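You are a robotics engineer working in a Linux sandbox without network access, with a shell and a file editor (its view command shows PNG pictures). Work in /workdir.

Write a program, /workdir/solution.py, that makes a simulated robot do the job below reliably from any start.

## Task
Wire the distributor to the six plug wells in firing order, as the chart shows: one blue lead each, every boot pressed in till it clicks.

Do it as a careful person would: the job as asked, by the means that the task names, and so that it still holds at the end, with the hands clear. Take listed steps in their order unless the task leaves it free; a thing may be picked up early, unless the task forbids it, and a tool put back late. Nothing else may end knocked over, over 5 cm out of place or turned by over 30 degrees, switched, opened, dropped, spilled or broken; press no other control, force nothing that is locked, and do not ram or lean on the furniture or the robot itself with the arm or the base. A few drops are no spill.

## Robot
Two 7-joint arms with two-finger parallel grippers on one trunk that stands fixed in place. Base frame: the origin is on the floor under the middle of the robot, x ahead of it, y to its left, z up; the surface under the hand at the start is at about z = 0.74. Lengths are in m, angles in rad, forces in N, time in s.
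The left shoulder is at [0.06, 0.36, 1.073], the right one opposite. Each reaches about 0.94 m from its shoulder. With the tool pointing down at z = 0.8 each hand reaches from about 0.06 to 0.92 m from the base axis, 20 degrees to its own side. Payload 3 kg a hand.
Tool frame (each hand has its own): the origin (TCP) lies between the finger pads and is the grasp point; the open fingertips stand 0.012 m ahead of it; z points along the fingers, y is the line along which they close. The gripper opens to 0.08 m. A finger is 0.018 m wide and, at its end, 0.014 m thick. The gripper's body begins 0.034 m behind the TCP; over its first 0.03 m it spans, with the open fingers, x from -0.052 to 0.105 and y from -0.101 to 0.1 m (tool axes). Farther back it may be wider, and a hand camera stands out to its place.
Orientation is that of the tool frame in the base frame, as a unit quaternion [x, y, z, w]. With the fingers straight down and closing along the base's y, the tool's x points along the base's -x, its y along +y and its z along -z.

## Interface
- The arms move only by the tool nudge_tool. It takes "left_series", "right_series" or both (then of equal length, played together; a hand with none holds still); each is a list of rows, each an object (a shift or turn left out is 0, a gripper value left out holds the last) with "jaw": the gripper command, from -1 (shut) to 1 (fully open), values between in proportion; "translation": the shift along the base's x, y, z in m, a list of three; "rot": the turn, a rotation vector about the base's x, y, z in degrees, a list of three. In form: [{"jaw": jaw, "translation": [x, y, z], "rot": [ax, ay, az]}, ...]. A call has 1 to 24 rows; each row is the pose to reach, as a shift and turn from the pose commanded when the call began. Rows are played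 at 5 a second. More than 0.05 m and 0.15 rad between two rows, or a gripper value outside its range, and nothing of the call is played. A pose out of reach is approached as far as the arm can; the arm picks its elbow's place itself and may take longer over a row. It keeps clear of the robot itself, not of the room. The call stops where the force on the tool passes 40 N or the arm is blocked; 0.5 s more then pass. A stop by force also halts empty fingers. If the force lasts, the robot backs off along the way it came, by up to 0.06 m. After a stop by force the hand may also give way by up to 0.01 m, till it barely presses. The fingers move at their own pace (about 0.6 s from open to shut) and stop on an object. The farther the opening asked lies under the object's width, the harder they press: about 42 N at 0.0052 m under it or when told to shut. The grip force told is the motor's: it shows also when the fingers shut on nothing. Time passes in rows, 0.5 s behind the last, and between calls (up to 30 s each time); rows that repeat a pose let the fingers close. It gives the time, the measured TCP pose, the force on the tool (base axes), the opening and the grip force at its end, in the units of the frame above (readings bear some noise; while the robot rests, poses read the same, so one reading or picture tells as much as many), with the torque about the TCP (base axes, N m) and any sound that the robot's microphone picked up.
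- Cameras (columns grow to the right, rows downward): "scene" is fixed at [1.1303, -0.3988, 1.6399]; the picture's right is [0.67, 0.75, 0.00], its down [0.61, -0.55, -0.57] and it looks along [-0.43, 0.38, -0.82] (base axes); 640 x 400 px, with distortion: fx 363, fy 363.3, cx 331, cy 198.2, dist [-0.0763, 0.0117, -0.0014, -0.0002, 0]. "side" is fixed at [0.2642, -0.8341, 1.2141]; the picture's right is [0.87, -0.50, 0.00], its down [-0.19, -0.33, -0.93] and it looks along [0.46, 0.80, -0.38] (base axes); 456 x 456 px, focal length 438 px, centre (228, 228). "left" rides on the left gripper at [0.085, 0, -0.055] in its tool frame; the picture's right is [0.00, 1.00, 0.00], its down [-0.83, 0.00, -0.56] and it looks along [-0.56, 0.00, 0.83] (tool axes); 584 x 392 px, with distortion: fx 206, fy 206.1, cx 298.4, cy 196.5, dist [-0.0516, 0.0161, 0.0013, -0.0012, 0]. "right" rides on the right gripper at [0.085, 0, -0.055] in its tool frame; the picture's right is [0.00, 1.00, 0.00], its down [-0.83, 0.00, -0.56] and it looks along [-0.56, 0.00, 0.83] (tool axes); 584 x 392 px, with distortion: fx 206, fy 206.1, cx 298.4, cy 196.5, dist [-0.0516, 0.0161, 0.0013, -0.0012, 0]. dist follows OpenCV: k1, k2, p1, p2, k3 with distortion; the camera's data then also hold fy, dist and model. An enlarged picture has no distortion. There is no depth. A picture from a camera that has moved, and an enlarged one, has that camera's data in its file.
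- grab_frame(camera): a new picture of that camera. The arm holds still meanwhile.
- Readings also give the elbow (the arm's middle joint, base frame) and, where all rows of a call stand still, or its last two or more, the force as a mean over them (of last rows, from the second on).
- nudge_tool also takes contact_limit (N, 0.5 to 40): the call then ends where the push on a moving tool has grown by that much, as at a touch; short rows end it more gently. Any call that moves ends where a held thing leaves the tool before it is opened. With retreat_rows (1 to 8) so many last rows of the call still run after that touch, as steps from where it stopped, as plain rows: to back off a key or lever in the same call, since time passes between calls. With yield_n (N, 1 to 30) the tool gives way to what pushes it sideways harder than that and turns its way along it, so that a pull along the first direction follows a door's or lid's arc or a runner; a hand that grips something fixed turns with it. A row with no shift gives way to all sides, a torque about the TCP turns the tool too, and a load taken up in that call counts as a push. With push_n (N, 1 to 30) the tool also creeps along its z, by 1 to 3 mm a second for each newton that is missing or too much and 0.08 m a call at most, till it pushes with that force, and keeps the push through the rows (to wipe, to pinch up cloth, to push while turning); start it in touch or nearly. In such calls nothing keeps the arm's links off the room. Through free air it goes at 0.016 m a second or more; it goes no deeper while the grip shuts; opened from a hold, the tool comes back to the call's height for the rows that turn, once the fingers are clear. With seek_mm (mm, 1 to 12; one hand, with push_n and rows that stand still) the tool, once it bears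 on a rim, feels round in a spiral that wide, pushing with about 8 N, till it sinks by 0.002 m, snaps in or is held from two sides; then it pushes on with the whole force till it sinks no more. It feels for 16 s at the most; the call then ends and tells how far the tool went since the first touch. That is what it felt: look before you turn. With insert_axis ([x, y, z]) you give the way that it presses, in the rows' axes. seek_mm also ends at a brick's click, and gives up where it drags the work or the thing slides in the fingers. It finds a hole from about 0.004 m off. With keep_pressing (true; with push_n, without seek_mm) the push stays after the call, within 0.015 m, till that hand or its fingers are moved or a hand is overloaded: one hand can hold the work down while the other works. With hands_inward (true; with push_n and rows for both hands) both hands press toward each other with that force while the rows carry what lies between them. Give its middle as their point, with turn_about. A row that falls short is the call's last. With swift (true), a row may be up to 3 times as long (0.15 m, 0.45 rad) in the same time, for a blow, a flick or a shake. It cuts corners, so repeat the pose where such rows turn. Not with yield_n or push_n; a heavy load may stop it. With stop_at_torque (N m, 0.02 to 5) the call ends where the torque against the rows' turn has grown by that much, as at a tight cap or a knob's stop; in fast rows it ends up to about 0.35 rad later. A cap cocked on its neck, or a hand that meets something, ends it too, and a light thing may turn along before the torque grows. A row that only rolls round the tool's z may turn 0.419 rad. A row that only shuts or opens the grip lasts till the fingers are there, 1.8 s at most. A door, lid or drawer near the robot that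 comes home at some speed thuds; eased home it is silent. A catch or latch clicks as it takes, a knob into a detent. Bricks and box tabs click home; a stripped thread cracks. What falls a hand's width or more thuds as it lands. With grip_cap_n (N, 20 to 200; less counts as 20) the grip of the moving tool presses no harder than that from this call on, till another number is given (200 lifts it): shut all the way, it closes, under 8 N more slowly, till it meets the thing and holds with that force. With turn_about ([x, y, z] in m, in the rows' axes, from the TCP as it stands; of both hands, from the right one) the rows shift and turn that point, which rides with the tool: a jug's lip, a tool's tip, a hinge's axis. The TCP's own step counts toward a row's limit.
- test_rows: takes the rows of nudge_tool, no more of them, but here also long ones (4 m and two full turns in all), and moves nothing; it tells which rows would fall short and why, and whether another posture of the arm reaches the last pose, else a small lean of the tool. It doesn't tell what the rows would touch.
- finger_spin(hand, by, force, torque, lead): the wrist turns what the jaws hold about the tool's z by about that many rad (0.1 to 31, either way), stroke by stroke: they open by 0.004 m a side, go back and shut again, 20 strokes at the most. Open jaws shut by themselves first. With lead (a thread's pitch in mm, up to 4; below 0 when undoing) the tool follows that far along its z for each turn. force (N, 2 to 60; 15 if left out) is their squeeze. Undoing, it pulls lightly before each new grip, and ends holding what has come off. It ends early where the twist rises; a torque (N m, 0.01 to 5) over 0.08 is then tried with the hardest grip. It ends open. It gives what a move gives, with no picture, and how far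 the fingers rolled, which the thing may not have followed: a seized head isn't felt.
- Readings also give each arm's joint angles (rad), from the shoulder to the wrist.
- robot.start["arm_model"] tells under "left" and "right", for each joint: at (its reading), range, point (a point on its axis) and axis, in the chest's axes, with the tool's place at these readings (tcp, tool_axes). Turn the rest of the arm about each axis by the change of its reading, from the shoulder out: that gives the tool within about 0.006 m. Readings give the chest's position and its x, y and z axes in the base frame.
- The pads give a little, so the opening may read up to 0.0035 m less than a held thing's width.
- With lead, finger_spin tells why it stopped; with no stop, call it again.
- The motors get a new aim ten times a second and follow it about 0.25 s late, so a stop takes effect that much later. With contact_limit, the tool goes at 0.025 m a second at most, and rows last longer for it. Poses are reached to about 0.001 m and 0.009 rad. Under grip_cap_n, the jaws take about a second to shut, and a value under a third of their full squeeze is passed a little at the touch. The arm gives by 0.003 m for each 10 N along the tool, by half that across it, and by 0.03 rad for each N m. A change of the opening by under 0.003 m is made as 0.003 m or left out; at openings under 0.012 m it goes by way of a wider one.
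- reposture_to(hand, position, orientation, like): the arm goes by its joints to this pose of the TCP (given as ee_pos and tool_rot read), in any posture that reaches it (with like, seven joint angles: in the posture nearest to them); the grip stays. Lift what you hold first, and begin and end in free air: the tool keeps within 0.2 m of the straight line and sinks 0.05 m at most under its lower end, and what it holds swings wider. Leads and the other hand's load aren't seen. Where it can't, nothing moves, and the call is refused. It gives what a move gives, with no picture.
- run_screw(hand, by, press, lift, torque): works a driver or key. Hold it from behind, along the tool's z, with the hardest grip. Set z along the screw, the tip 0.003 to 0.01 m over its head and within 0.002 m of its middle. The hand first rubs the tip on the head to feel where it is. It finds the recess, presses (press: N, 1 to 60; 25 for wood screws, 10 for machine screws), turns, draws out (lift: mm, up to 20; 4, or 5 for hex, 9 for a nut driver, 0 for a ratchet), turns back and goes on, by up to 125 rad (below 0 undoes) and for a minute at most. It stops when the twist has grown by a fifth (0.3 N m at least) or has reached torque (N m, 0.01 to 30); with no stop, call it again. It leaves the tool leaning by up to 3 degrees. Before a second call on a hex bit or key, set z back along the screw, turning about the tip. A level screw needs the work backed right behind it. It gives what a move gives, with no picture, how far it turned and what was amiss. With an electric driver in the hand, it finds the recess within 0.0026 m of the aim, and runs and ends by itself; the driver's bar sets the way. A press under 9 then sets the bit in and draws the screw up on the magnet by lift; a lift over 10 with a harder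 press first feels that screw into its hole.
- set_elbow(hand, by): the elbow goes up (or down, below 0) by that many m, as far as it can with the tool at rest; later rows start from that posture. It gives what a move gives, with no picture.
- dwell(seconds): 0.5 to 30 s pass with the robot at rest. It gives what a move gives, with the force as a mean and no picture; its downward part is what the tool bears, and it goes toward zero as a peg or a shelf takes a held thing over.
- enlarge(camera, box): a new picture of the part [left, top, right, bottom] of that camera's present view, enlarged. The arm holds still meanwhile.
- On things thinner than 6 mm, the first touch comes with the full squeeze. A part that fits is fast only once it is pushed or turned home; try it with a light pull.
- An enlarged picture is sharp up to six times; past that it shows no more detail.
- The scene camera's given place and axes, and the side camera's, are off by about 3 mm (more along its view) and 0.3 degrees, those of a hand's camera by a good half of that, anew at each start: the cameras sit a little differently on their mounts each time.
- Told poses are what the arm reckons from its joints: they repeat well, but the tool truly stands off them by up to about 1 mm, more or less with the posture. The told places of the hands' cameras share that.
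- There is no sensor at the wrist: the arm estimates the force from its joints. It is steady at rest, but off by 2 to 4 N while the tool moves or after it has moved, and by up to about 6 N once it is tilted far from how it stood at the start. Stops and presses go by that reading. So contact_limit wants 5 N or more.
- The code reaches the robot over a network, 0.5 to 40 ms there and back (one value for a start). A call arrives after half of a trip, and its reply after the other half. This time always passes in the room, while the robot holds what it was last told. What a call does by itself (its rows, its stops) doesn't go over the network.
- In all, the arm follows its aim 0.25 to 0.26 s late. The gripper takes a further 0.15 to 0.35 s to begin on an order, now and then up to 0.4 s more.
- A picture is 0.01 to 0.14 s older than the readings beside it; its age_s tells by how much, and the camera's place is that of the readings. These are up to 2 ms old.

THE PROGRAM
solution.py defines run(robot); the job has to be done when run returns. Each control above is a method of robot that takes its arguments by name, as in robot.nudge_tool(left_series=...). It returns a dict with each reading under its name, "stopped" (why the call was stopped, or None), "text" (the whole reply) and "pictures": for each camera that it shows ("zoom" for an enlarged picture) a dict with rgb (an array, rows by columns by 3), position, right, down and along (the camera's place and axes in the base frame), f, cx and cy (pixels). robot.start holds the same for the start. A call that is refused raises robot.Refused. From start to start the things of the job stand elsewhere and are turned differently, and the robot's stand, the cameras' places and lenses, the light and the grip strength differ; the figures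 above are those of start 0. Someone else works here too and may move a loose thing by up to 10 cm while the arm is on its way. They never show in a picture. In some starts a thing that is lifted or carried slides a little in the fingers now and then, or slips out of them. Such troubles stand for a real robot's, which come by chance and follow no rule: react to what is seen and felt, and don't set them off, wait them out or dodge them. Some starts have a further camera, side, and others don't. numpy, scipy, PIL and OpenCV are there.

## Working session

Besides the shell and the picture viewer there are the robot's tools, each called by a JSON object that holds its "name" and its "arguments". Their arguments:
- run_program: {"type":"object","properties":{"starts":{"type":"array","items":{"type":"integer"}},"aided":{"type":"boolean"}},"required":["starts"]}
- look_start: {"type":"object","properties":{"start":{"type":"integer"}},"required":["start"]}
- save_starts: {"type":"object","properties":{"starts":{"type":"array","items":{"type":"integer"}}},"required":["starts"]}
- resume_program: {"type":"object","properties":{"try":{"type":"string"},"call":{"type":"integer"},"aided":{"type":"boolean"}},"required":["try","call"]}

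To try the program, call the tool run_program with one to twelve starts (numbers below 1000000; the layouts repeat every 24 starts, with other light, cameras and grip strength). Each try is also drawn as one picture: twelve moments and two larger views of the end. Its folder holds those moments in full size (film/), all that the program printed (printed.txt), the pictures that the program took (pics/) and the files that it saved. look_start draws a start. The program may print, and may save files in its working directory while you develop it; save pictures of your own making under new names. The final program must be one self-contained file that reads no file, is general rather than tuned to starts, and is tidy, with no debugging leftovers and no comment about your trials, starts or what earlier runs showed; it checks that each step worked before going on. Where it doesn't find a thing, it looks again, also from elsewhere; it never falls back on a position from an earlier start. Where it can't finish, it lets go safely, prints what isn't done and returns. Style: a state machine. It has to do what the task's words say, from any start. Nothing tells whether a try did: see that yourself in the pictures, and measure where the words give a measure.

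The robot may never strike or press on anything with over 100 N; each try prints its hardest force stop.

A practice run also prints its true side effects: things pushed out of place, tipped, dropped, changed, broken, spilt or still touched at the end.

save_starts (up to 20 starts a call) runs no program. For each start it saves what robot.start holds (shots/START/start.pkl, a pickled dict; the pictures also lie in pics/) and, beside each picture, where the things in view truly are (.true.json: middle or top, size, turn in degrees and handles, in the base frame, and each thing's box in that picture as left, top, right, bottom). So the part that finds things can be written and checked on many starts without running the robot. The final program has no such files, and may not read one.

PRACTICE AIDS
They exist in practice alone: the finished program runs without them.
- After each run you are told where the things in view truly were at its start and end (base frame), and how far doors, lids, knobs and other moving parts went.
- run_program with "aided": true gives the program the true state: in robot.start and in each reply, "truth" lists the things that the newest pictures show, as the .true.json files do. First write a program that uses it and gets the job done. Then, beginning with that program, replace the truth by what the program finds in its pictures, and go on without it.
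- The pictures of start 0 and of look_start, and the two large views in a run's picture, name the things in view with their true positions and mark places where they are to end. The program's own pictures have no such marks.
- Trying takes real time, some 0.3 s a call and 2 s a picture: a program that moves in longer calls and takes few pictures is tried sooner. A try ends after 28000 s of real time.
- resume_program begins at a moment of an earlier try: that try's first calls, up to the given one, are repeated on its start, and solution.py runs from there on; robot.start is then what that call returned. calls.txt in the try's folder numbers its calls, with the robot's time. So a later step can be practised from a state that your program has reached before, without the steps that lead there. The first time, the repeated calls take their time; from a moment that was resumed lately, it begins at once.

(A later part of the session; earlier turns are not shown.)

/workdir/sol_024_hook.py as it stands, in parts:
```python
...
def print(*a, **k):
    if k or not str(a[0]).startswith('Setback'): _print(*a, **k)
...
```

```bash
cd /workdir && sed -n 421,850p solution.py
```

```text
def settled(boot):
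    """A boot that is nearly level and at about the table's height lies flat on it."""
    if boot.centre[2] > TABLE_Z + BOOT_RADIUS + 0.004 or abs(boot.axis[2]) > 0.2:
        return boot
    return Boot([*boot.centre[:2], TABLE_Z + BOOT_RADIUS], boot.axis * [1, 1, 0], boot.score)


def brass_spots(view):
    """Lines of sight to the small brass patches of a picture."""
    _, _, stats, middles = cv2.connectedComponentsWithStats((view.brass > 0.5).astype(np.uint8))
    area = stats[1:, cv2.CC_STAT_AREA] / view.picture["f"] ** 2
    return view.rays(middles[1:][(area > 2e-5) & (area < 0.03) & (stats[1:, cv2.CC_STAT_AREA] >= 5)])


def sphere_directions(count):
    k = np.arange(count) + 0.5
    height, bearing = 1 - 2 * k / count, k * np.pi * (3 - np.sqrt(5))
    return np.stack([np.sqrt(1 - height ** 2) * np.cos(bearing), np.sqrt(1 - height ** 2) * np.sin(bearing), height], 1)


def crossings(first, second):
    """Points where lines of sight to brass from two pictures nearly meet."""
    a, b = brass_spots(first)[:, None], brass_spots(second)[None]
    base = second.position - first.position
    cosine = np.sum(a * b, -1)
    reach = (a @ base - cosine * (b @ base)) / np.maximum(1 - cosine ** 2, 1e-6)
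    on_a = first.position + reach[..., None] * a
    on_b = second.position + (reach * cosine - b @ base)[..., None] * b
    return ((on_a + on_b) / 2)[(distance(on_a, on_b) < 0.009) & (reach > 0.05)]


def find_boots(views, allowed):
    """The boots with bare pins that the pictures agree on, best first; allowed(points) bounds the search."""
    pins = np.concatenate([crossings(*pair) for pair in combinations(views, 2)])
    axes, seeds = sphere_directions(500), []
    for pin in pins[allowed(pins)]:
        centres = pin - axes * (TIP + FACE) / 2
        scores = np.mean([outline_match(view, centres, axes, 0.004) for view in views], 0)
        seeds.append(Boot(centres[scores.argmax()], axes[scores.argmax()], scores.max()))
    fitted = []
    for seed in sorted(seeds, key=lambda seed: -seed.score)[:24]:
        if seed.score > 0.15 and all(distance(seed.centre, boot.centre) > 0.012 for boot in fitted):
            fitted.append(fit_boot(views, seed, 0.003))
    boots = []
    for boot in sorted(fitted, key=lambda boot: -boot.score):
        taken = any(angle_between(boot.at(TIP) - view.position, known.at(TIP) - view.position) < 1.2
                    for view in views for known in boots)
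        if boot.score > 0.42 and not taken:
            boots.append(boot)
    return boots


def trace_cable(views, boot):
    """Follows the blue line from a boot over the table by a beam search: its points, and which of them were seen."""

    def blueness(points):
        return np.array([view.sample(view.blue, points) * view.shows(points) for view in views])

    step, bends = 0.0075, np.radians(np.linspace(-18, 18, 7))
    paths = np.array([[[*boot.at(TAIL)[:2], TABLE_Z + CABLE_RADIUS + 0.002]]])
    headings, scores = np.array([np.arctan2(-boot.axis[1], -boot.axis[0])]), np.zeros(1)
    for _ in range(round(CABLE_LENGTH / step)):
        turned = headings[:, None] + bends
        ends = paths[:, -1:] + step * np.stack([np.cos(turned), np.sin(turned), 0 * turned], -1)
        gained = scores[:, None] + blueness(ends).mean(0) - 2 * bends ** 2
        rows, columns = np.unravel_index(np.argsort(-gained, axis=None)[:150], gained.shape)
        paths = np.concatenate([paths[rows], ends[rows, columns][:, None]], 1)
        headings, scores = turned[rows, columns], gained[rows, columns]
    return paths[0], np.sum(blueness(paths[:1])[:, 0] > 0.4, 0) > 1


# ---------------------------------------------------------------- room for the hand

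RELEASE_OPENING = 0.025


def hand_boxes(opening, approach):
    """The hand as boxes (low and high corner) in its tool frame, drawn out along its way in."""
    inner = opening / 2
    fingers = [[(-0.0095, y, back), (0.0095, y + thickness, front)]
               for back, front, thickness in ((-0.010, 0.012, 0.014), (-0.022, -0.010, 0.019), (-0.036, -0.022, 0.024))
               for y in (inner, -inner - thickness)]
    body = [[(-0.021, -0.101, -0.100), (0.021, 0.101, -0.037)],
            [(-0.052, -0.020, -0.100), (0.0, 0.020, -0.045)],
            [(0.080, -0.022, -0.060), (0.097, 0.022, -0.048)],
            [(0.0, -0.022, -0.100), (0.109, 0.022, -0.061)],
            [(-0.046, -0.046, -0.210), (0.046, 0.046, -0.100)],
            [(-0.060, -0.060, -0.300), (0.060, 0.060, -0.170)]]
    boxes = np.array(fingers + body)
    boxes[:, 0, 2] -= approach
    return boxes


def clearance(pose, boxes, balls):
    """The least gap between the hand and balls given as rows of x, y, z and radius."""
    balls = balls[distance(balls[:, :3], pose.backed(0.12).position) < 0.25]
    gaps = np.abs(pose.to_tool(balls[:, :3])[:, None] - boxes.mean(1)) - (boxes[:, 1] - boxes[:, 0]) / 2
    signed = np.linalg.norm(np.maximum(gaps, 0), axis=-1) + np.minimum(gaps.max(-1), 0)
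    return (signed - balls[:, 3:]).min(initial=0.05)


def table_clearance(pose, boxes):
    up = pose.axes[2]
    return pose.position[2] + np.minimum(boxes[:, 0] * up, boxes[:, 1] * up).sum(1).min() - TABLE_Z


def balls(points, radius):
    points = np.reshape(points, (-1, 3))
    return np.c_[points, np.full(len(points), radius)]


def tester_balls(tester):
    """The block with its tabs, its cap and its sockets."""
    r = 0.004
    x, y = (np.linspace(r - half, half - r, round(half / 0.005)) for half in BLOCK_HALF)
    z = np.linspace(r, BLOCK_HEIGHT - r, 5)
    tab = BLOCK_HALF[0] + np.linspace(r, BOLT_TAB[0] - r, 3)
    block = [grid(x, y, z[-1:]), grid(x[[0, -1]], y, z), grid(x, y[[0, -1]], z),
             grid(np.r_[tab, -tab], np.linspace(-1, 1, 5) * (BOLT_TAB[1] / 2 - r), [BOLT_TAB[2] - r])]
    cap = [turn(Z, a) @ X * (ring - r) + Z * (CAP_HEIGHT - r - drop) for a in range(0, 360, 8)
           for ring, drop in ((0.03, 0), (0.045, 0), (CAP_RADIUS - 0.006, 0), (CAP_RADIUS, 0.012))]
    posts = [socket + turn(Z, a) @ X * (SOCKET_RADIUS - r) - Z * (r + drop) for socket in tester.sockets()
             for a in range(0, 360, 45) for drop in (0, 0.012, 0.024)]
    own = np.concatenate([part.reshape(-1, 3) for part in block] + [cap])
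    return balls(np.concatenate([tester.foot + own @ tester.axes.T, posts]), r)


def seated(socket):
    """The boot as it stands when it is home in a socket."""
    return Boot(socket + Z * (TIP - PLUG_DEPTH), -Z)


def arch(first, second):
    """The line that the springy cable takes between two boots."""
    t = np.linspace(0, 1, 36)[:, None]
    a, b = first.at(TAIL), second.at(TAIL)
    curves = [(1 - t) ** 3 * a + 3 * t * (1 - t) ** 2 * (a - reach * first.axis)
              + 3 * t ** 2 * (1 - t) * (b - reach * second.axis) + t ** 3 * b for reach in np.arange(0.02, 0.2, 0.005)]
    return min(curves, key=lambda curve: abs(distance(curve[1:], curve[:-1]).sum() - CABLE_LENGTH))


def grip_at(lean, aside=0.007):
    """A boot in the tool frame, held at its waist with the pin on the camera's side."""
    axis = turn(Y, -lean) @ X
    return Boot(0.0065 * axis - aside * np.cross(Y, axis), axis)


def pose_for(boot, side, grip):
    """The tool pose that holds a boot with a given grip, with the hand on a given side of it."""
    axes = frame(boot.axis, side) @ frame(grip.axis, np.cross(Y, grip.axis)).T
    return Pose(boot.centre - axes @ grip.centre, axes)


def lying_grasps(boot, fixed, loose):
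    """Ways to take a lying boot with a grip that can plug it: (cost, pose, grip, opening)."""
    bearing = angle_between(boot.axis * [1, 1, 0], -X)
    for lean, roll, yaw, opening in product((42, 30), (0, -6, 6), (0, -12, 12), (0.036, 0.027)):
        turned = Boot(boot.centre, turn(Z, yaw) @ boot.axis)
        grip = grip_at(lean, 0.008 + abs(roll) * 0.0002)
        pose, boxes = pose_for(turned, turn(turned.axis, roll) @ Z, grip), hand_boxes(opening, 0.06)
        room = clearance(pose, boxes, fixed)
        if bearing < 125 and room > 0.003 and table_clearance(pose, boxes) > -0.001:
            awkward = (42 - lean) / 24 + abs(roll) / 12 + abs(yaw) / 12 + (0.036 - opening) * 30 + (bearing / 90) ** 2
            tight = 100 * max(0.008 - room, 0) + 600 * max(0.002 - clearance(pose, boxes, loose), 0)
            yield awkward + tight, pose, grip, opening


def towing_grasps(boot, cable, seen, fixed, loose):
    """Ways to pinch a lying lead anywhere: (cost, pose, length of lead on the camera's side, opening)."""
    stations = np.linspace(0, CABLE_LENGTH, len(cable)) - TAIL
    holds = [(boot.centre, boot.axis, 0.0, 2 * BOOT_RADIUS)]
    holds += [(cable[k], unit(cable[k - 1] - cable[k + 1]), stations[k], 2 * CABLE_RADIUS)
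              for k in range(2, len(cable) - 2, 2) if seen[k - 1:k + 3].all()]
    for (point, along, station, width), sign, yaw, lean in product(holds, (1, -1), (0, 25, -25, 50, -50), (0, -18, 18)):
        heading = turn(Z, yaw) @ unit(sign * along * [1, 1, 0])
        if angle_between(heading, -X) > 100:
            continue
        opening = (width + 0.012 + 0.018 * np.sin(np.radians(abs(yaw)))) / np.cos(np.radians(yaw))
        pose = pose_for(Boot(point, heading), Z, Boot(0.008 * Z, turn(Y, -lean) @ X))
        boxes = hand_boxes(opening, 0.08)
        if point[2] < TABLE_Z + BOOT_RADIUS - 0.002:  # the thin cable wants the fingertips right at the table
            pose = pose.shifted(Z * (0.0005 - table_clearance(pose, boxes)))
        room = clearance(pose, boxes, fixed)
        if room > 0.003:
            ahead = station if sign > 0 else CABLE_LENGTH - 2 * TAIL - station
            tight = 150 * max(0.012 - room, 0) + 600 * max(0.002 - clearance(pose, boxes, loose), 0)
            yield abs(yaw) / 25 + abs(lean) / 30 + 10 * ahead + tight, pose, ahead, opening


def room_at_socket(pose, obstacles):
    """The least gap round a hand that plugs a boot, lets go of it and backs away."""
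    boxes = np.concatenate([hand_boxes(RELEASE_OPENING, 0.05), hand_boxes(2 * BOOT_RADIUS, 0)[:2]])
    return min(clearance(pose, boxes, obstacles), table_clearance(pose, boxes))


def seat_poses(socket, grip, preferred, fixed, arches):
    """Tool poses that put a held boot home in a socket without touching anything firm, best first."""
    own = distance(fixed[:, :2], socket[:2]) < SOCKET_RADIUS
    options = []
    for swing in range(-130, 131, 5):
        pose = pose_for(seated(socket), turn(Z, swing) @ preferred, grip)
        room = room_at_socket(pose, fixed[~own])
        if room > 0 and room_at_socket(pose, fixed[own]) > 0:
            brushing = max(0.01 - room_at_socket(pose, arches), 0)
            options.append((abs(swing) / 40 + 200 * max(0.005 - room, 0) + 50 * brushing, pose))
    return [pose for _, pose in sorted(options, key=lambda option: option[0])]


# ---------------------------------------------------------------- the robot

class Setback(Exception):
    """A step did not go as planned."""


class OutOfReach(Setback):
    """An arm went only part of the way."""


def jaw_for(opening):
    return min(opening / 0.04 - 1, 1.0)


class Rig:
    """Both arms and their cameras."""

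    def __init__(self, robot):
        self.robot, self.readings = robot, robot.start
        pictures = robot.start["pictures"]
        self.gains = {name: white_gains(picture) for name, picture in pictures.items()}
        self.mounts = {hand: np.zeros(6) for hand in HANDS}
        self.first_views = {name: View(picture, gains=self.gains[name]) for name, picture in pictures.items()}
        self.first_poses = {hand: self.pose(hand) for hand in HANDS}
        self.sounds = set()

    def listen(self, reply):
        self.sounds |= {sound for sound in ("snap", "pop") if sound in reply["text"].partition("heard")[2]}
        return reply

    def heard(self, sound):
        """Whether there has been such a sound since this was last asked."""
        there = sound in self.sounds
        self.sounds.discard(sound)
        return there

    def nudge(self, **arguments):
        self.readings = self.listen(self.robot.nudge_tool(**arguments))

    def pose(self, hand):
        return Pose(self.readings[hand + "_ee_pos"], Rotation.from_quat(self.readings[hand + "_tool_rot"]).as_matrix())

    def opening(self, hand):
        return self.readings[hand + "_opening"]

    def series(self, paths):
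        """Poses as the rows of a call."""
        return {hand + "_series": [{"translation": list(pose.position - self.pose(hand).position),
                                    "rot": list(np.degrees(self.pose(hand).turn_to(pose)))} for pose in path]
                for hand, path in paths.items()}

    def reaches(self, paths):
        try:
            return "every row is in reach" in self.robot.test_rows(**self.series(paths))["text"]
        except self.robot.Refused:
            return False

    def move(self, paths, step=0.044, opening=None, **options):
        """Leads hands through their lists of poses together, starting and ending gently."""
        paths = {hand: [self.pose(hand), *path] for hand, path in paths.items()}
        legs = np.max([[max(distance(a.position, b.position) / step, np.linalg.norm(a.turn_to(b)) / 0.13, 1e-3)
                        for a, b in zip(path, path[1:])] for path in paths.values()], 0)
        marks = np.r_[0, np.cumsum(legs)]
        calls = int(np.ceil(marks[-1] / 22))
        count = int(np.ceil(marks[-1] / calls)) + 2
        speeds = np.minimum(np.minimum(np.arange(count) + 1, np.arange(count, 0, -1)), 3)
        for call in range(calls):
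            progress = np.interp((call + np.cumsum(speeds) / speeds.sum()) * marks[-1] / calls, marks, range(len(marks)))
            leg = np.minimum(progress.astype(int), len(legs) - 1)
            rows = {hand: [path[k].toward(path[k + 1], share) for k, share in zip(leg, progress - leg)]
                    for hand, path in paths.items()}
            series = self.series(rows)
            if opening is not None:
                for hand_rows in series.values():
                    hand_rows[0]["jaw"] = jaw_for(opening)
            self.nudge(**series, **options)
            if not all(self.is_at(hand, rows[hand][-1]) for hand in rows):
                raise Setback(self.readings["stopped"]) if self.readings["stopped"] else OutOfReach("the arm fell short")

    def is_at(self, hand, pose):
        now = self.pose(hand)
        return distance(now.position, pose.position) < 0.005 and np.linalg.norm(now.turn_to(pose)) < 0.04

    def unwind(self, hand, pose):
        """Brings an arm that is stuck or wound up to a pose by its joints, in its first posture."""
        first = self.robot.start[hand + "_joint angles"]
        wound = np.abs(np.subtract(self.readings[hand + "_joint angles"], first))[[0, 2, 4]].max() > 1.3
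        if wound or not self.is_at(hand, pose):
            self.readings = self.robot.reposture_to(hand=hand, position=list(pose.position), like=first,
                                                    orientation=list(Rotation.from_matrix(pose.axes).as_quat()))

    def grip(self, hand, opening):
        self.nudge(**{hand + "_series": [{"jaw": jaw_for(opening)}, {}, {}]})

    def release(self, hand):
        holding = self.readings[hand + "_finger_force"] > 10
        self.grip(hand, max(RELEASE_OPENING, self.opening(hand) + 0.007 * holding))

    def press_home(self, hand):
        """Feels for the hole under the held pin and pushes it in. True if a click was heard."""
        self.sounds.discard("snap")
        self.nudge(**{hand + "_series": [{}] * 3}, push_n=25, seek_mm=7, insert_axis=[0, 0, -1])
        return self.heard("snap")

    def rest(self, seconds):
        self.readings = self.listen(self.robot.dwell(seconds=seconds))

    def overview(self):
        """A whole picture from each camera."""
        return [View(self.robot.grab_frame(camera=name)["pictures"][name], gains=gains)
                for name, gains in self.gains.items()]

    def look(self, hand, points):
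        """An enlarged picture of some points by a hand's camera."""
        first = self.first_views[hand]
        points = self.first_poses[hand].to_base(self.pose(hand).to_tool(np.reshape(points, (-1, 3))))
        pixels, size = first.project(points), first.grey.shape[::-1]
        low, high = np.clip(pixels.min(0), 0, size), np.clip(pixels.max(0), 0, size)
        if (high - low).min() < 20:
            raise Setback("the place is out of the camera's sight")
        reply = self.listen(self.robot.enlarge(camera=hand, box=[int(v) for v in (*low, *high)]))
        return View(reply["pictures"]["zoom"], self.mounts[hand], self.gains[hand])

    def look_from(self, hand, station, points, **options):
        """The same from a station, or from as near to it as the arm gets."""
        with suppress(OutOfReach):
            self.move({hand: [station]}, **options)
        return self.look(hand, points)


def around(centre, half):
    """The corners of a cube."""
    return centre + half * np.array(list(product((-1, 1), repeat=3)))


# ---------------------------------------------------------------- the job

# Far towers first: the hand comes to the cap from the robot's side.
LEAD_ORDER = (2, 5, 3, 4, 6, 1)
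ENDS = ("tower", "well")
TRAVEL_Z = TABLE_Z + 0.34
STEEP_GRIP = grip_at(47)
HOVER = Z * (PLUG_DEPTH + 0.004)
NEAREST_X = 0.45  # a low, leaning hand gets no nearer to the trunk
MOST_SETBACKS, MOST_REACHES = 30, 15

# Ways to catch a hanging boot, taken in turn: the grip's lean, how far round toward the robot
# the hand comes from, and how much wider it looks for the boot.
CATCHES = ((47, 0.5, 0), (43, 0.1, 0.03), (45, 1.0, 0.06), (40, 0.4, 0.03))

# Camera stations: place from the tester's foot (y toward the hand's own side), yaw and pitch.
PARKED = ((-0.20, 0.33, 0.38), 0, 5)
TESTER_STATIONS = (((-0.14, 0.03, 0.31), 0, 8), ((-0.04, 0.15, 0.31), 80, 8), ((-0.03, 0.27, 0.28), 85, -22))
CHART_STATION = ((-0.17, 0.08, 0.33), 5, -22)
INSPECTION_STATIONS = (((-0.16, 0.21, 0.35), 0, 5), ((0.0, 0.33, 0.25), 85, -22))
SOCKET_AREA = grid([-0.09, 0.09], [-0.15, 0.15], [0.09])

# Searches for a lead: the stations, and the stretch of table that they look at (from, to in y).
SEARCHES = (((PARKED, ((-0.16, 0.21, 0.35), 0, 5)), (0.08, 0.52)),
            ((((-0.22, 0.18, 0.38), 20, 15), ((-0.22, 0.02, 0.38), 0, 15), ((-0.08, 0.10, 0.42), 0, 22)), (-0.2, 0.25)),
            ((((-0.10, 0.36, 0.36), 30, 12), ((-0.14, 0.18, 0.38), 0, 15), ((-0.02, 0.27, 0.38), 0, 10)), (0.08, 0.52)))

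# Costs of taking a lead: towing it first is dearer than any fair pick; poor ways wait until all has been searched.
TOW_COST, POOR_COST = 4, 7


def cheapest(options, count=10):
    return sorted(options, key=lambda option: option[0])[:count]


class Job:
    """The state machine: each state does one step, checks it, and returns the next state."""

    def __init__(self, robot):
        self.rig = Rig(robot)
        self.tester = None
        self.chart = []           # points on the chart's board
        self.number = None        # the lead in work
        self.grips = {}           # hand: the boot it holds, in its tool frame
        self.plugged = set()      # (end, number) of the boots that have clicked home
        self.plan = None          # the chosen way to take a lying lead
        self.tried = []           # where lying leads have been reached for since the last pick
        self.catches = Counter()  # hand: its tries at the hanging end since the lead was picked up
        self.misses = Counter()   # (state, number): setbacks

    def run(self):
        state, setbacks = self.find_tester, 0
        while state:
            try:
                state = state()
            except (Setback, self.rig.robot.Refused) as setback:
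                print(f"Setback in {state.__name__}: {setback}")
                setbacks += 1
                self.misses[state.__name__, self.number] += 1
                if state == self.give_up:
                    break
                state = self.recover if setbacks < MOST_SETBACKS else self.give_up
        missing = [f"{end} {number}" for number in WELLS for end in ENDS if (end, number) not in self.plugged]
        print("Not plugged: " + ", ".join(missing) if missing else "All six leads are plugged in.")

    # ---- what is where

    def station(self, hand, station, foot=None):
        place, yaw, pitch = station
        axes = turn(Z, -SIDE[hand] * yaw) @ turn(Y, pitch) @ FINGERS_DOWN
        foot = self.tester.foot if foot is None else foot
        return Pose(foot + np.multiply(place, [1, SIDE[hand], 1]) - axes @ CAMERA_AT, axes)

    def hand_for(self, end):
        well_hand = "left" if WELLS[self.number][1] > 0 else "right"
        return well_hand if end == "well" else OTHER[well_hand]

    def socket(self, end, number):
        return self.tester.tower(number) if end == "tower" else self.tester.well(number)

    def ends_plugged(self, number):
        return [end for end in ENDS if (end, number) in self.plugged]

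    def held(self, hand):
        return self.grips[hand].to_base(self.rig.pose(hand))
```

```bash
cd /workdir && sed -n 851,1267p solution.py
```

```text
    def presented(self, hand):
        """Where a hand holds its boot out, so that the other end hangs before the other hand."""
        outward = SIDE[hand] * Y
        return Boot((self.tester.foot[0] - 0.15) * X + 0.1 * outward + (TABLE_Z + 0.4) * Z, outward - Z)

    def hanging(self, hand):
        """Where that other end comes to rest for this hand."""
        outward = SIDE[hand] * Y
        return Boot(self.presented(OTHER[hand]).centre + 0.215 * outward - 0.13 * Z, 0.45 * outward - Z)

    def fixed_balls(self, but=None):
        """What must not be touched: the tester, the chart, plugged boots and the stiff first bit of their cables."""
        boots = [seated(self.socket(*key)) for key in self.plugged if key != but]
        stubs = [boot.at(TAIL - np.linspace(0.004, 0.02, 5)[:, None]) for boot in boots]
        return np.concatenate([tester_balls(self.tester), balls(self.chart, 0.012),
                               balls([boot.spine() for boot in boots], BOOT_RADIUS), balls(stubs, CABLE_RADIUS)])

    def arch_balls(self):
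        done = [number for number in WELLS if len(self.ends_plugged(number)) == 2]
        return balls([arch(seated(self.tester.tower(n)), seated(self.tester.well(n))) for n in done], CABLE_RADIUS)

    def seats(self, end, grip):
        """The poses for plugging or unplugging an end of the lead in work, best first."""
        preferred = -X if end == "tower" else SIDE[self.hand_for(end)] * Y
        return seat_poses(self.socket(end, self.number), grip, preferred,
                          self.fixed_balls(but=(end, self.number)), self.arch_balls())[:8]

    def way_out(self, hand, pose):
        """From low over the table up and away from the other hand to the parking place."""
        inward = max(0.1 - SIDE[hand] * (pose.position - self.tester.foot)[1], 0)
        return [pose.raised(TRAVEL_Z - 0.03).shifted(SIDE[hand] * inward * Y), self.station(hand, PARKED)]

    def missed(self, state):
        return self.misses[state.__name__, self.number]

    # ---- small steps

    def park(self, hand):
        """Brings a hand up and aside. If it sticks on the way, it turns upright as it rises."""
        rig, parked = self.rig, self.station(hand, PARKED)
        try:
            rig.move({hand: self.way_out(hand, rig.pose(hand))})
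        except Setback:
            with suppress(Setback):
                rig.move({hand: [Pose(rig.pose(hand).raised(TRAVEL_Z).position + 0.03 * X, parked.axes)]}, step=0.015)
            if rig.pose(hand).position[2] < TABLE_Z + 0.2:
                raise
        rig.unwind(hand, parked)

    def let_go(self, hand):
        self.grips.pop(hand, None)
        self.rig.release(hand)
        with suppress(OutOfReach):
            self.rig.move({hand: [self.rig.pose(hand).backed(0.07)]}, step=0.02)

    def clear(self, hand):
        """Empties a hand and brings it out of the way."""
        if distance(self.rig.pose(hand).position, self.station(hand, PARKED).position) > 0.03:
            self.let_go(hand)
            self.park(hand)

    def withdraw(self, end):
        """Draws a held boot out of its socket. At the cap, where leads arch over it, the hand leaves the way it came."""
        hand, socket = self.hand_for(end), self.socket(end, self.number)
        tip = self.held(hand).at(TIP)
        if distance(tip, socket) < 0.07:
            pose = self.rig.pose(hand).shifted(Z * max(socket[2] + 0.012 - tip[2], 0))
            self.rig.move({hand: [pose]}, step=0.004)
            if end == "tower":
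                self.rig.move({hand: [pose.backed(0.09 - distance(tip, socket))]}, step=0.02)

    def hang_from(self, keeper):
        """With both ends held: the other hand lets its end hang."""
        hand = OTHER[keeper]
        goals = {keeper: pose_for(self.presented(keeper), SIDE[keeper] * Y, self.grips[keeper]),
                 hand: pose_for(self.hanging(hand), SIDE[hand] * Y - 0.5 * X, STEEP_GRIP)}
        self.rig.move({h: [self.rig.pose(h).raised(TABLE_Z + 0.29), goals[h]] for h in HANDS}, step=0.03)
        self.let_go(hand)

    def close_on_boot(self, hand, grip):
        self.rig.grip(hand, 0)
        if not 0.014 < self.rig.opening(hand) < 0.021:
            raise Setback("the fingers did not close on a boot")
        self.grips[hand] = grip

    def reach_down(self, hand, pose):
        """The last bit of the way to a lead, slow enough for any touch to be a light one."""
        self.rig.move({hand: [pose.backed(0.016)]}, step=0.02, contact_limit=12)
        self.rig.move({hand: [pose]}, step=0.002, contact_limit=11)

    def measure_grip(self, hand, cameras, keep_tilt=False):
        """Measures how the boot sits in the fingers. False if they no longer hold it by its body."""
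        if self.rig.opening(hand) < 0.003:
            raise Setback("the lead has left the fingers")
        pose, held = self.rig.pose(hand), self.held(hand)
        views = [self.rig.look(camera, around(held.centre, 0.033)) for camera in cameras]
        boot = fit_held_boot(views, pose, held)
        if boot.score < 0.55 or self.rig.opening(hand) < 0.014:
            return False
        # One camera judges the boot's tilt poorly, so the known tilt stands unless it has clearly changed.
        if keep_tilt:
            slid = fit_slid_boot(views, pose, held)
            if agreement(views, slid, 0.0012) > agreement(views, boot, 0.0012) - 0.11:
                boot = slid
        self.grips[hand] = boot.to_tool(pose)
        return True

    def holds_firmly(self, hand):
        """Whether the boot lies on the pads and not at their very tips. Each new try is a little less strict."""
        grip = self.grips[hand]
        return grip.centre @ np.cross(grip.axis, Y) < 0.012 + 0.001 * max(self.catches[hand], 1)

    def press_in(self, end, seat, keep_tilt=True):
        """From near the socket: checks the grip, pushes the boot home, and lets go once it has clicked."""
        rig, hand, socket = self.rig, self.hand_for(end), self.socket(end, self.number)
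        side = seat.axes @ np.cross(Y, self.grips[hand].axis)
        holds = self.measure_grip(hand, [hand], keep_tilt)
        seat = pose_for(seated(socket), side, self.grips[hand])
        if not holds or room_at_socket(seat, self.fixed_balls()) < -0.002:
            raise Setback("the boot has slid in the fingers")
        rig.move({hand: [seat.shifted(HOVER)]}, step=0.01)
        clicked = rig.press_home(hand)
        if not clicked and distance(self.held(hand).at(TIP), seated(socket).at(TIP)) < 0.007:
            clicked = rig.press_home(hand)
        if not clicked:
            raise Setback("no click")
        self.plugged.add((end, self.number))
        self.clear(hand)

    # ---- states

    def find_tester(self):
        """Finds the cap, the chart and the twelve sockets, and fits the hand cameras to them."""
        rig, misses = self.rig, self.missed(self.find_tester)
        views = rig.first_views.values()
        if misses:
            rig.move({hand: [self.station(hand, PARKED, WORK_AREA + 0.1 * (misses % 3 - 1) * X)] for hand in HANDS})
            views = rig.overview()
        for foot in cap_candidates(views):
            rig.move({hand: [self.station(hand, PARKED, foot)] for hand in HANDS})
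            sightings = []
            for hand in HANDS:
                if not len(self.chart):
                    behind = foot + grid([0.1, 0.4], [-0.35, 0.35], [0, 0.25])
                    self.chart = find_chart(rig.look_from(hand, self.station(hand, CHART_STATION, foot), behind), foot)
                sightings += [(hand, rig.look_from(hand, self.station(hand, station, foot), foot + SOCKET_AREA))
                              for station in TESTER_STATIONS]
                rig.move({hand: [self.station(hand, PARKED, foot)]})
            tester = next(filter(None, (match_tester(view, foot) for _, view in sightings)), None)
            if tester:
                self.tester, rig.mounts = calibrate(tester, [(h, view, hole_pixels(view, tester)) for h, view in sightings])
                return self.decide
        raise Setback("the distributor was not found")

    def decide(self):
        """Chooses the next step from what is plugged and what is held."""
        unfinished = [number for number in LEAD_ORDER if len(self.ends_plugged(number)) < 2]
        if not unfinished or not self.grips and self.rig.heard("pop"):
            return self.inspect
        self.number = unfinished[0]
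        if self.ends_plugged(self.number):
            return self.plug_well if self.grips else self.unplug
        return (self.find_lead, self.present, self.plug_tower)[len(self.grips)]

    def find_lead(self):
        """Looks over the table, the well's side first, until there is a good way to take a lead."""
        if len(self.tried) >= MOST_REACHES:
            return self.give_up
        options, hands = [], (self.hand_for("well"), self.hand_for("tower"))
        for (stations, stretch), hand in product(SEARCHES, hands):
            area = self.tester.foot + grid([-0.29, 0.33], np.multiply(SIDE[hand], stretch), [0])
            views = [self.rig.look_from(hand, self.station(hand, station), area) for station in stations]
            found = self.grasp_options(views)
            state = self.choose(hand, [option for option in found if option[0] < POOR_COST])
            if state:
                return state
            options += [option for option in found if option[0] >= POOR_COST]
            self.park(hand)
        return self.choose(hands[0], options) or self.give_up

    def grasp_options(self, views):
        """Ways to pick or tow the leads that the pictures show: (cost, state, boot, pose, ...)."""
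        boots = find_boots(views, lambda p: (p[:, 2] > TABLE_Z - 0.01) & (p[:, 2] < TABLE_Z + 0.27))
        leads = [(boot, *trace_cable(views, boot)) for boot in map(settled, boots)]
        fixed, arches = self.fixed_balls(), self.arch_balls()

        def loose(boot, cable):
            others = [(b, c[seen]) for b, c, seen in leads if b is not boot and distance(b.at(TAIL), cable[-1]) > 0.025]
            return np.concatenate([arches, *[balls(b.spine(), BOOT_RADIUS) for b, _ in others],
                                   *[balls(c, CABLE_RADIUS) for _, c in others]])

        def repeats(pose):
            return sum(distance(pose.position, place) < 0.02 for place in self.tried)

        options = [(cost + 2 * repeats(pose), self.pick, boot, pose, *rest) for boot, cable, _ in leads
                   for cost, pose, *rest in lying_grasps(boot, fixed, loose(boot, cable))]
        options = [(cost if cost < TOW_COST else cost + POOR_COST, *rest) for cost, *rest in options]
        if not options or cheapest(options)[0][0] > TOW_COST:
            options += [(cost + TOW_COST + 2 * repeats(pose), self.tow, boot, pose, *rest) for boot, cable, seen in leads
                        for cost, pose, *rest in towing_grasps(boot, cable, seen, fixed, loose(boot, cable))]
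        return options

    def choose(self, hand, options):
        """Plans the best option in reach, for this hand unless it lies on the other's side. Gives its state."""
        for _, state, boot, pose, detail, opening in cheapest(options):
            taker = hand if SIDE[hand] * (pose.position - self.tester.foot)[1] > -0.05 else OTHER[hand]
            if taker != hand:
                self.park(hand)
            onward = self.tow_path(taker, pose, detail) if state == self.tow else []
            if self.rig.reaches({taker: [pose.backed(0.06).raised(TRAVEL_Z), pose.backed(0.06), pose, *onward]}):
                self.plan = taker, boot, pose, detail, opening
                self.tried.append(pose.position)
                return state
        return None

    def tow_path(self, hand, pose, ahead):
        """Sideways clear of the tester, as low as can be, and then to where the lead's end points to the robot."""
        foot, obstacles = self.tester.foot, np.concatenate([self.fixed_balls(), self.arch_balls()])
        place = np.array([max(foot[0] - 0.15, NEAREST_X) + ahead, foot[1] + SIDE[hand] * 0.32, TABLE_Z + 0.023])
        goal = Pose(place, frame(-X, Z) @ frame(pose.axes[:, 0] * [1, 1, 0], Z).T @ pose.axes)
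        beside = pose.shifted(Y * (place - pose.position))
        for height in TABLE_Z + np.array([0.09, 0.16, 0.25]):
            path = [corner.raised(height) for corner in (pose, beside, goal)]
            if all(clearance(a.toward(b, share), hand_boxes(0.02, 0), obstacles) > 0.008
                   for a, b in zip(path, path[1:]) for share in np.linspace(0.05, 1, 20)):
                break
        return path + [goal]

    def tow(self):
        """Moves a lead that lies too tight to the open table beside the tester."""
        rig = self.rig
        hand, _, pose, ahead, opening = self.plan
        rig.move({hand: [pose.backed(0.07).raised(TRAVEL_Z), pose.backed(0.07)]}, opening=opening)
        self.reach_down(hand, pose)
        rig.grip(hand, 0)
        if rig.opening(hand) < 0.002:
            raise Setback("the fingers closed on nothing")
        rig.move({hand: self.tow_path(hand, pose, ahead)}, step=0.015)
        self.clear(hand)
        return self.find_lead

    def pick(self):
        """Takes a close look at the chosen boot, grips it and lifts the lead."""
        rig = self.rig
        hand, boot, pose, grip, opening = self.plan
        rig.move({hand: [pose.backed(0.05).raised(TRAVEL_Z - 0.04), pose.backed(0.05)]}, opening=opening)
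        seen = fit_lying_boot(rig.look(hand, around(boot.centre, 0.035)), boot)
        if seen.score < 0.45:
            raise Setback("the boot is not where it was seen")
        pose = pose.shifted(seen.centre - boot.centre)
        self.reach_down(hand, pose)
        self.close_on_boot(hand, grip)
        self.tried.clear()
        self.catches.clear()
        aloft = Boot([*seen.centre[:2], TABLE_Z + 0.42], unit(seen.axis * [1, 1, 0]) - Z)
        rig.move({hand: [pose.shifted(0.12 * Z), pose_for(aloft, Z, grip)]}, step=0.03)
        return self.present

    def present(self):
        """Holds the lead out for the free hand."""
        (hand,) = self.grips
        if self.catches[OTHER[hand]] == len(CATCHES):
            return self.put_down
        pose = self.rig.pose(hand).raised(TABLE_Z + 0.4)
        self.rig.move({hand: [pose, pose_for(self.presented(hand), SIDE[hand] * Y, self.grips[hand])]}, step=0.03)
        return self.catch

    def catch(self):
        """The free hand takes the hanging boot out of the air."""
        rig, hand = self.rig, OTHER[next(iter(self.grips))]
        outward, expected = SIDE[hand] * Y, self.hanging(hand)
        lean, toward_robot, wider = CATCHES[self.catches[hand]]
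        self.catches[hand] += 1
        stations = [pose_for(expected, side, STEEP_GRIP).backed(0.1).shifted((0.04 + wider) * unit(side))
                    for side in (outward - X, outward)]
        rig.rest(3.5)  # the hanging end swings at first
        views = [rig.look_from(hand, station, around(expected.centre, 0.06 + wider), opening=0.05) for station in stations]
        held = self.held(OTHER[hand])
        boots = find_boots(views, lambda p: (distance(p, expected.centre) < 0.2) & (distance(p, held.centre) > 0.08))
        if not boots:
            raise Setback("no hanging boot was seen")
        side, grip = outward - toward_robot * X, grip_at(lean)
        rig.move({hand: [pose_for(boots[0], side, grip).backed(0.045)]}, step=0.03)
        boot = fit_boot(views + [rig.look(hand, around(boots[0].centre, 0.035))], boots[0], 0.002, 5)
        if boot.score < 0.5:
            raise Setback("the hanging boot has moved")
        pose = pose_for(boot, side, grip)
        rig.move({hand: [pose.backed(0.03), pose]}, step=0.015)
        self.close_on_boot(hand, grip)
        return self.plug_tower

    def regrip(self, hand):
        """Gives up one hand's grip, for it to catch its end anew."""
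        self.hang_from(OTHER[hand])
        raise Setback(f"the {hand} hand's grip will not do")

    def plug_tower(self):
        """One hand plugs the tower while the other holds the far end over its well."""
        rig, hand, helper = self.rig, self.hand_for("tower"), self.hand_for("well")
        tower, well = (self.socket(end, self.number) for end in ENDS)
        outward, middle = SIDE[helper] * Y, self.tester.foot + np.array([-0.1, 0, 0.33])

        # Held corner to corner, each boot shows its side to the other hand's camera.
        goals = {hand: pose_for(Boot(middle, -Z), -X, self.grips[hand]),
                 helper: pose_for(Boot(middle + 0.08 * X + 0.16 * outward, -Z), outward, self.grips[helper])}
        rig.move({h: [rig.pose(h).raised(TABLE_Z + 0.26), goals[h]] for h in HANDS}, step=0.03)
        for end in ENDS:
            holder = self.hand_for(end)
            if not (self.measure_grip(holder, HANDS) and self.holds_firmly(holder) and self.seats(end, self.grips[holder])):
                return self.regrip(holder)
        if self.missed(self.plug_tower) % 3 == 2:
            return self.regrip(hand)

        across = well - tower
        for seat, spread in product(self.seats("tower", self.grips[hand]), (0, 0.025)):
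            place = well + 0.13 * Z - X * across[0] / 2 + outward * (spread + max(0.04, 0.15 - abs(across[1])))
            waiting = pose_for(Boot(place, 0.3 * outward - Z), outward, self.grips[helper])
            way_in = seat.shifted(HOVER).backed(0.05)
            paths = {hand: [way_in.backed(0.025).raised(TABLE_Z + 0.26), way_in],
                     helper: [waiting.shifted(0.07 * Z), waiting]}
            onward = [seat, seat.backed(0.07), *self.way_out(hand, seat.backed(0.07))]
            if rig.reaches({hand: paths[hand] + onward, helper: paths[helper] + [waiting] * len(onward)}):
                rig.move(paths, step=0.03)
                self.press_in("tower", seat)
                return self.decide
        return self.regrip(hand)

    def reachable_seat(self, end, grip):
        hand = self.hand_for(end)
        return next((seat for seat in self.seats(end, grip)
                     if self.rig.reaches({hand: [seat.backed(0.07).shifted(0.05 * Z), seat]})), None)

    def plug_well(self):
        """The hand that still holds the lead plugs its end into the well."""
        hand, attempt = self.hand_for("well"), self.missed(self.plug_well) % 4
        seat = attempt < 3 and self.measure_grip(hand, [hand], True) and self.reachable_seat("well", self.grips[hand])
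        if not seat:
            self.let_go(hand)
            raise Setback("the grip will not do")
        over, outward = seat.shifted(HOVER + 0.02 * Z), SIDE[hand] * Y
        self.rig.move({hand: [over.shifted(0.07 * Z + 0.02 * outward), over.shifted(0.01 * outward)]}, step=0.025)
        self.press_in("well", seat, keep_tilt=attempt == 0)
        return self.decide

    def unplug(self):
        """Takes a lead whose other end has got loose back out, to begin it anew."""
        rig, (end,) = self.rig, self.ends_plugged(self.number)
        hand, pose = self.hand_for(end), self.reachable_seat(end, STEEP_GRIP)
        if not pose:
            return self.give_up
        rig.move({hand: [pose.backed(0.08).raised(TRAVEL_Z), pose.backed(0.06)]}, opening=RELEASE_OPENING)
        self.reach_down(hand, pose)
        self.close_on_boot(hand, STEEP_GRIP)
        self.plugged.remove((end, self.number))
        self.withdraw(end)
        rig.sounds.discard("pop")
        return self.present

    def put_down(self):
        """Lays a lead that hangs from one hand on the table beside the tester."""
        (hand,) = self.grips
        place = self.tester.foot + np.array([-0.13, SIDE[hand] * 0.31, 0.02])
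        high, low = (pose_for(boot, Z, self.grips[hand]) for boot in
                     (Boot(place + np.array([0.05, 0, 0.3]), -X - 0.5 * Z), Boot(place, -X)))
        self.rig.move({hand: [self.rig.pose(hand).raised(TABLE_Z + 0.38), high, low.shifted(0.03 * Z)]}, step=0.025)
        with suppress(Setback):  # a touch means that the lead is down
            self.rig.move({hand: [low]}, step=0.005, contact_limit=8)
        self.clear(hand)
        return self.decide

    def recover(self):
        """Takes stock of what the hands hold, and brings the empty ones clear."""
        if not self.tester:
            return self.find_tester
        self.rig.rest(0.8)
        self.grips = {hand: grip for hand, grip in self.grips.items() if self.rig.opening(hand) > 0.003}
        for hand in HANDS:
            if hand not in self.grips:
                self.clear(hand)
        for end in ENDS:
            if self.grips and self.hand_for(end) in self.grips:
                self.withdraw(end)
        return self.decide

    def inspect(self):
        """Looks at every plugged socket, in case a boot has been pulled out again."""
        rig, views = self.rig, []
        rig.sounds.discard("pop")
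        for hand in HANDS:
            views += [rig.look_from(hand, self.station(hand, station), self.tester.foot + SOCKET_AREA)
                      for station in INSPECTION_STATIONS]
            self.park(hand)
        empty = {key for key in self.plugged if sum(looks_empty(view, self.socket(*key)) for view in views) > 1}
        if empty:
            self.plugged -= empty
            raise Setback("a boot has come out again")
        return self.decide if len(self.plugged) < len(self.tester.sockets()) else None

    def give_up(self):
        """Lets go of whatever is held, as gently as can be."""
        if not self.tester:
            return None
        with suppress(Setback):
            self.recover()
            if len(self.grips) == 2:
                self.hang_from(self.hand_for("well"))
            if self.grips and not self.ends_plugged(self.number):
                self.put_down()
        for hand in HANDS:
            with suppress(Setback):
                self.clear(hand)
        return None


def run(robot):
    Job(robot).run()
```

View /workdir/runs/026_start89/film.png

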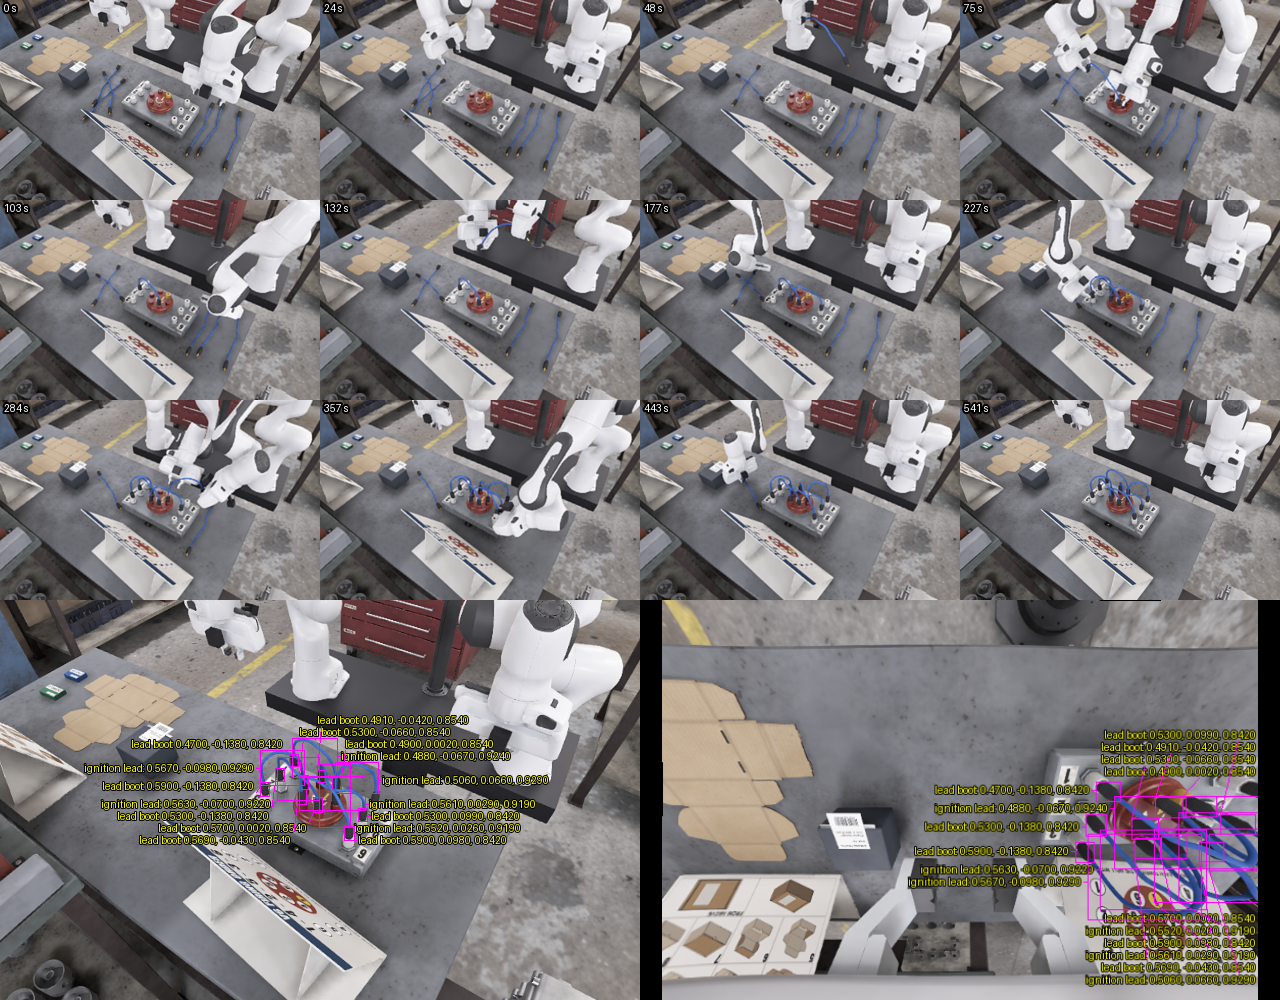

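```bash
cd /workdir && cat runs/026_start89/printed.txt; ls runs/026_start89/film runs/026_start89/pics | head -150; grep -n -i "stop\|contact" runs/026_start89/calls.txt | cut -c1-220 | head -40
```

```text
Setback in pick: stopped in row 10 (right hand): the force on the tool changed by as much as was asked; the commanded pose now lies on the row's line, as far along as the tool got
Setback in pick: stopped in row 8 (right hand): the force on the tool changed by as much as was asked; the commanded pose now lies on the row's line, as far along as the tool got
Setback in tow: stopped in row 5 (right hand): the force on the tool changed by as much as was asked; the commanded pose now lies on the row's line, as far along as the tool got
All six leads are plugged in.
runs/026_start89/film:
00_0s.png
01_24s.png
02_48s.png
03_75s.png
04_103s.png
05_132s.png
06_177s.png
07_227s.png
08_284s.png
09_357s.png
10_443s.png
11_541s.png

runs/026_start89/pics:
000_left.json
000_left.png
000_right.json
000_right.png
000_scene.json
000_scene.png
000_side.json
000_side.png
003_zoom.json
003_zoom.png
006_zoom.json
006_zoom.png
008_zoom.json
008_zoom.png
011_zoom.json
011_zoom.png
015_zoom.json
015_zoom.png
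017_zoom.json
017_zoom.png
020_zoom.json
020_zoom.png
023_zoom.json
023_zoom.png
026_zoom.json
026_zoom.png
030_zoom.json
030_zoom.png
041_zoom.json
041_zoom.png
043_zoom.json
043_zoom.png
045_zoom.json
045_zoom.png
050_zoom.json
050_zoom.png
051_zoom.json
051_zoom.png
052_zoom.json
052_zoom.png
053_zoom.json
053_zoom.png
057_zoom.json
057_zoom.png
065_zoom.json
065_zoom.png
068_zoom.json
068_zoom.png
077_zoom.json
077_zoom.png
079_zoom.json
079_zoom.png
083_zoom.json
083_zoom.png
094_zoom.json
094_zoom.png
096_zoom.json
096_zoom.png
098_zoom.json
098_zoom.png
103_zoom.json
103_zoom.png
104_zoom.json
104_zoom.png
105_zoom.json
105_zoom.png
106_zoom.json
106_zoom.png
109_zoom.json
109_zoom.png
117_zoom.json
117_zoom.png
120_zoom.json
120_zoom.png
129_zoom.json
129_zoom.png
131_zoom.json
131_zoom.png
134_zoom.json
134_zoom.png
144_zoom.json
144_zoom.png
146_zoom.json
146_zoom.png
148_zoom.json
148_zoom.png
153_zoom.json
153_zoom.png
154_zoom.json
154_zoom.png
155_zoom.json
155_zoom.png
156_zoom.json
156_zoom.png
159_zoom.json
159_zoom.png
166_zoom.json
166_zoom.png
169_zoom.json
169_zoom.png
177_zoom.json
177_zoom.png
179_zoom.json
179_zoom.png
183_zoom.json
183_zoom.png
192_zoom.json
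192_zoom.png
194_zoom.json
194_zoom.png
196_zoom.json
196_zoom.png
201_zoom.json
201_zoom.png
202_zoom.json
202_zoom.png
203_zoom.json
203_zoom.png
204_zoom.json
204_zoom.png
207_zoom.json
207_zoom.png
214_zoom.json
214_zoom.png
217_zoom.json
217_zoom.png
225_zoom.json
225_zoom.png
227_zoom.json
227_zoom.png
230_zoom.json
230_zoom.png
239_zoom.json
239_zoom.png
241_zoom.json
```

```bash
cd /workdir && head -5 runs/026_start89/calls.txt | cut -c1-300; wc -l runs/026_start89/calls.txt; sed -n 270,345p runs/026_start89/calls.txt | cut -c1-200; ls runs/026_start89/pics | grep png | tail -60 | tr '\n' ' '; cat shots/*/pics/000_scene.true.json 2>/dev/null | python3 -c "
import sys,re,collections
t=sys.stdin.read()
print(collections.Counter(re.findall(r'\"name\": \"([^\"]*)\"',t)))"
```

```text
1 2.1 s nudge_tool
2 4.2 s nudge_tool
3 4.2 s enlarge
4 6.5 s nudge_tool
5 6.6 s enlarge
336 runs/026_start89/calls.txt
270 429.4 s nudge_tool
271 429.5 s enlarge
272 431.0 s nudge_tool
273 431.0 s enlarge
274 431.6 s test_rows
275 435.7 s nudge_tool
276 438.4 s nudge_tool
277 441.1 s nudge_tool
278 442.7 s nudge_tool
279 446.2 s nudge_tool
280 449.8 s nudge_tool
281 451.1 s nudge_tool
282 452.8 s nudge_tool
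283 455.3 s nudge_tool
284 456.5 s nudge_tool
285 456.5 s enlarge
286 458.1 s nudge_tool
287 458.1 s enlarge
288 458.5 s test_rows
289 461.9 s nudge_tool
290 461.9 s enlarge
291 463.8 s nudge_tool
292 466.6 s nudge_tool
293 468.1 s nudge_tool
294 471.8 s nudge_tool
295 474.8 s nudge_tool
296 478.8 s dwell
297 481.5 s nudge_tool
298 481.6 s enlarge
299 483.9 s nudge_tool
300 483.9 s enlarge
301 485.9 s nudge_tool
302 486.0 s enlarge
303 487.8 s nudge_tool
304 489.5 s nudge_tool
305 492.4 s nudge_tool
306 492.5 s enlarge
307 492.5 s enlarge
308 492.7 s enlarge
309 492.7 s enlarge
310 493.0 s test_rows
311 495.1 s nudge_tool
312 495.1 s enlarge
313 497.4 s nudge_tool
314 501.1 s nudge_tool
315 502.5 s nudge_tool
316 504.2 s nudge_tool
317 507.4 s nudge_tool
318 507.5 s enlarge
319 507.7 s test_rows
320 509.8 s nudge_tool
321 509.8 s enlarge
322 511.4 s nudge_tool
323 515.6 s nudge_tool
324 517.1 s nudge_tool
325 518.8 s nudge_tool
326 523.4 s nudge_tool
327 524.9 s nudge_tool
328 524.9 s enlarge
329 528.4 s nudge_tool
330 528.5 s enlarge
331 532.2 s nudge_tool
332 533.9 s nudge_tool
333 534.0 s enlarge
334 537.3 s nudge_tool
335 537.3 s enlarge
336 541.1 s nudge_tool
153_zoom.png 154_zoom.png 155_zoom.png 156_zoom.png 159_zoom.png 166_zoom.png 169_zoom.png 177_zoom.png 179_zoom.png 183_zoom.png 192_zoom.png 194_zoom.png 196_zoom.png 201_zoom.png 202_zoom.png 203_zoom.png 204_zoom.png 207_zoom.png 214_zoom.png 217_zoom.png 225_zoom.png 227_zoom.png 230_zoom.png 239_zoom.png 241_zoom.png 243_zoom.png 248_zoom.png 249_zoom.png 250_zoom.png 251_zoom.png 254_zoom.png 260_zoom.png 264_zoom.png 271_zoom.png 273_zoom.png 277_zoom.png 285_zoom.png 287_zoom.png 291_zoom.png 299_zoom.png 301_zoom.png 311_zoom.png 313_zoom.png 326_zoom.png 328_zoom.png 331_zoom.png 340_zoom.png 342_zoom.png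 344_zoom.png 349_zoom.png 350_zoom.png 351_zoom.png 352_zoom.png 355_zoom.png 361_zoom.png 364_zoom.png 372_zoom.png 374_zoom.png 377_zoom.png 379_zoom.png Counter({'lead boot': 240, 'ignition lead': 144})
```

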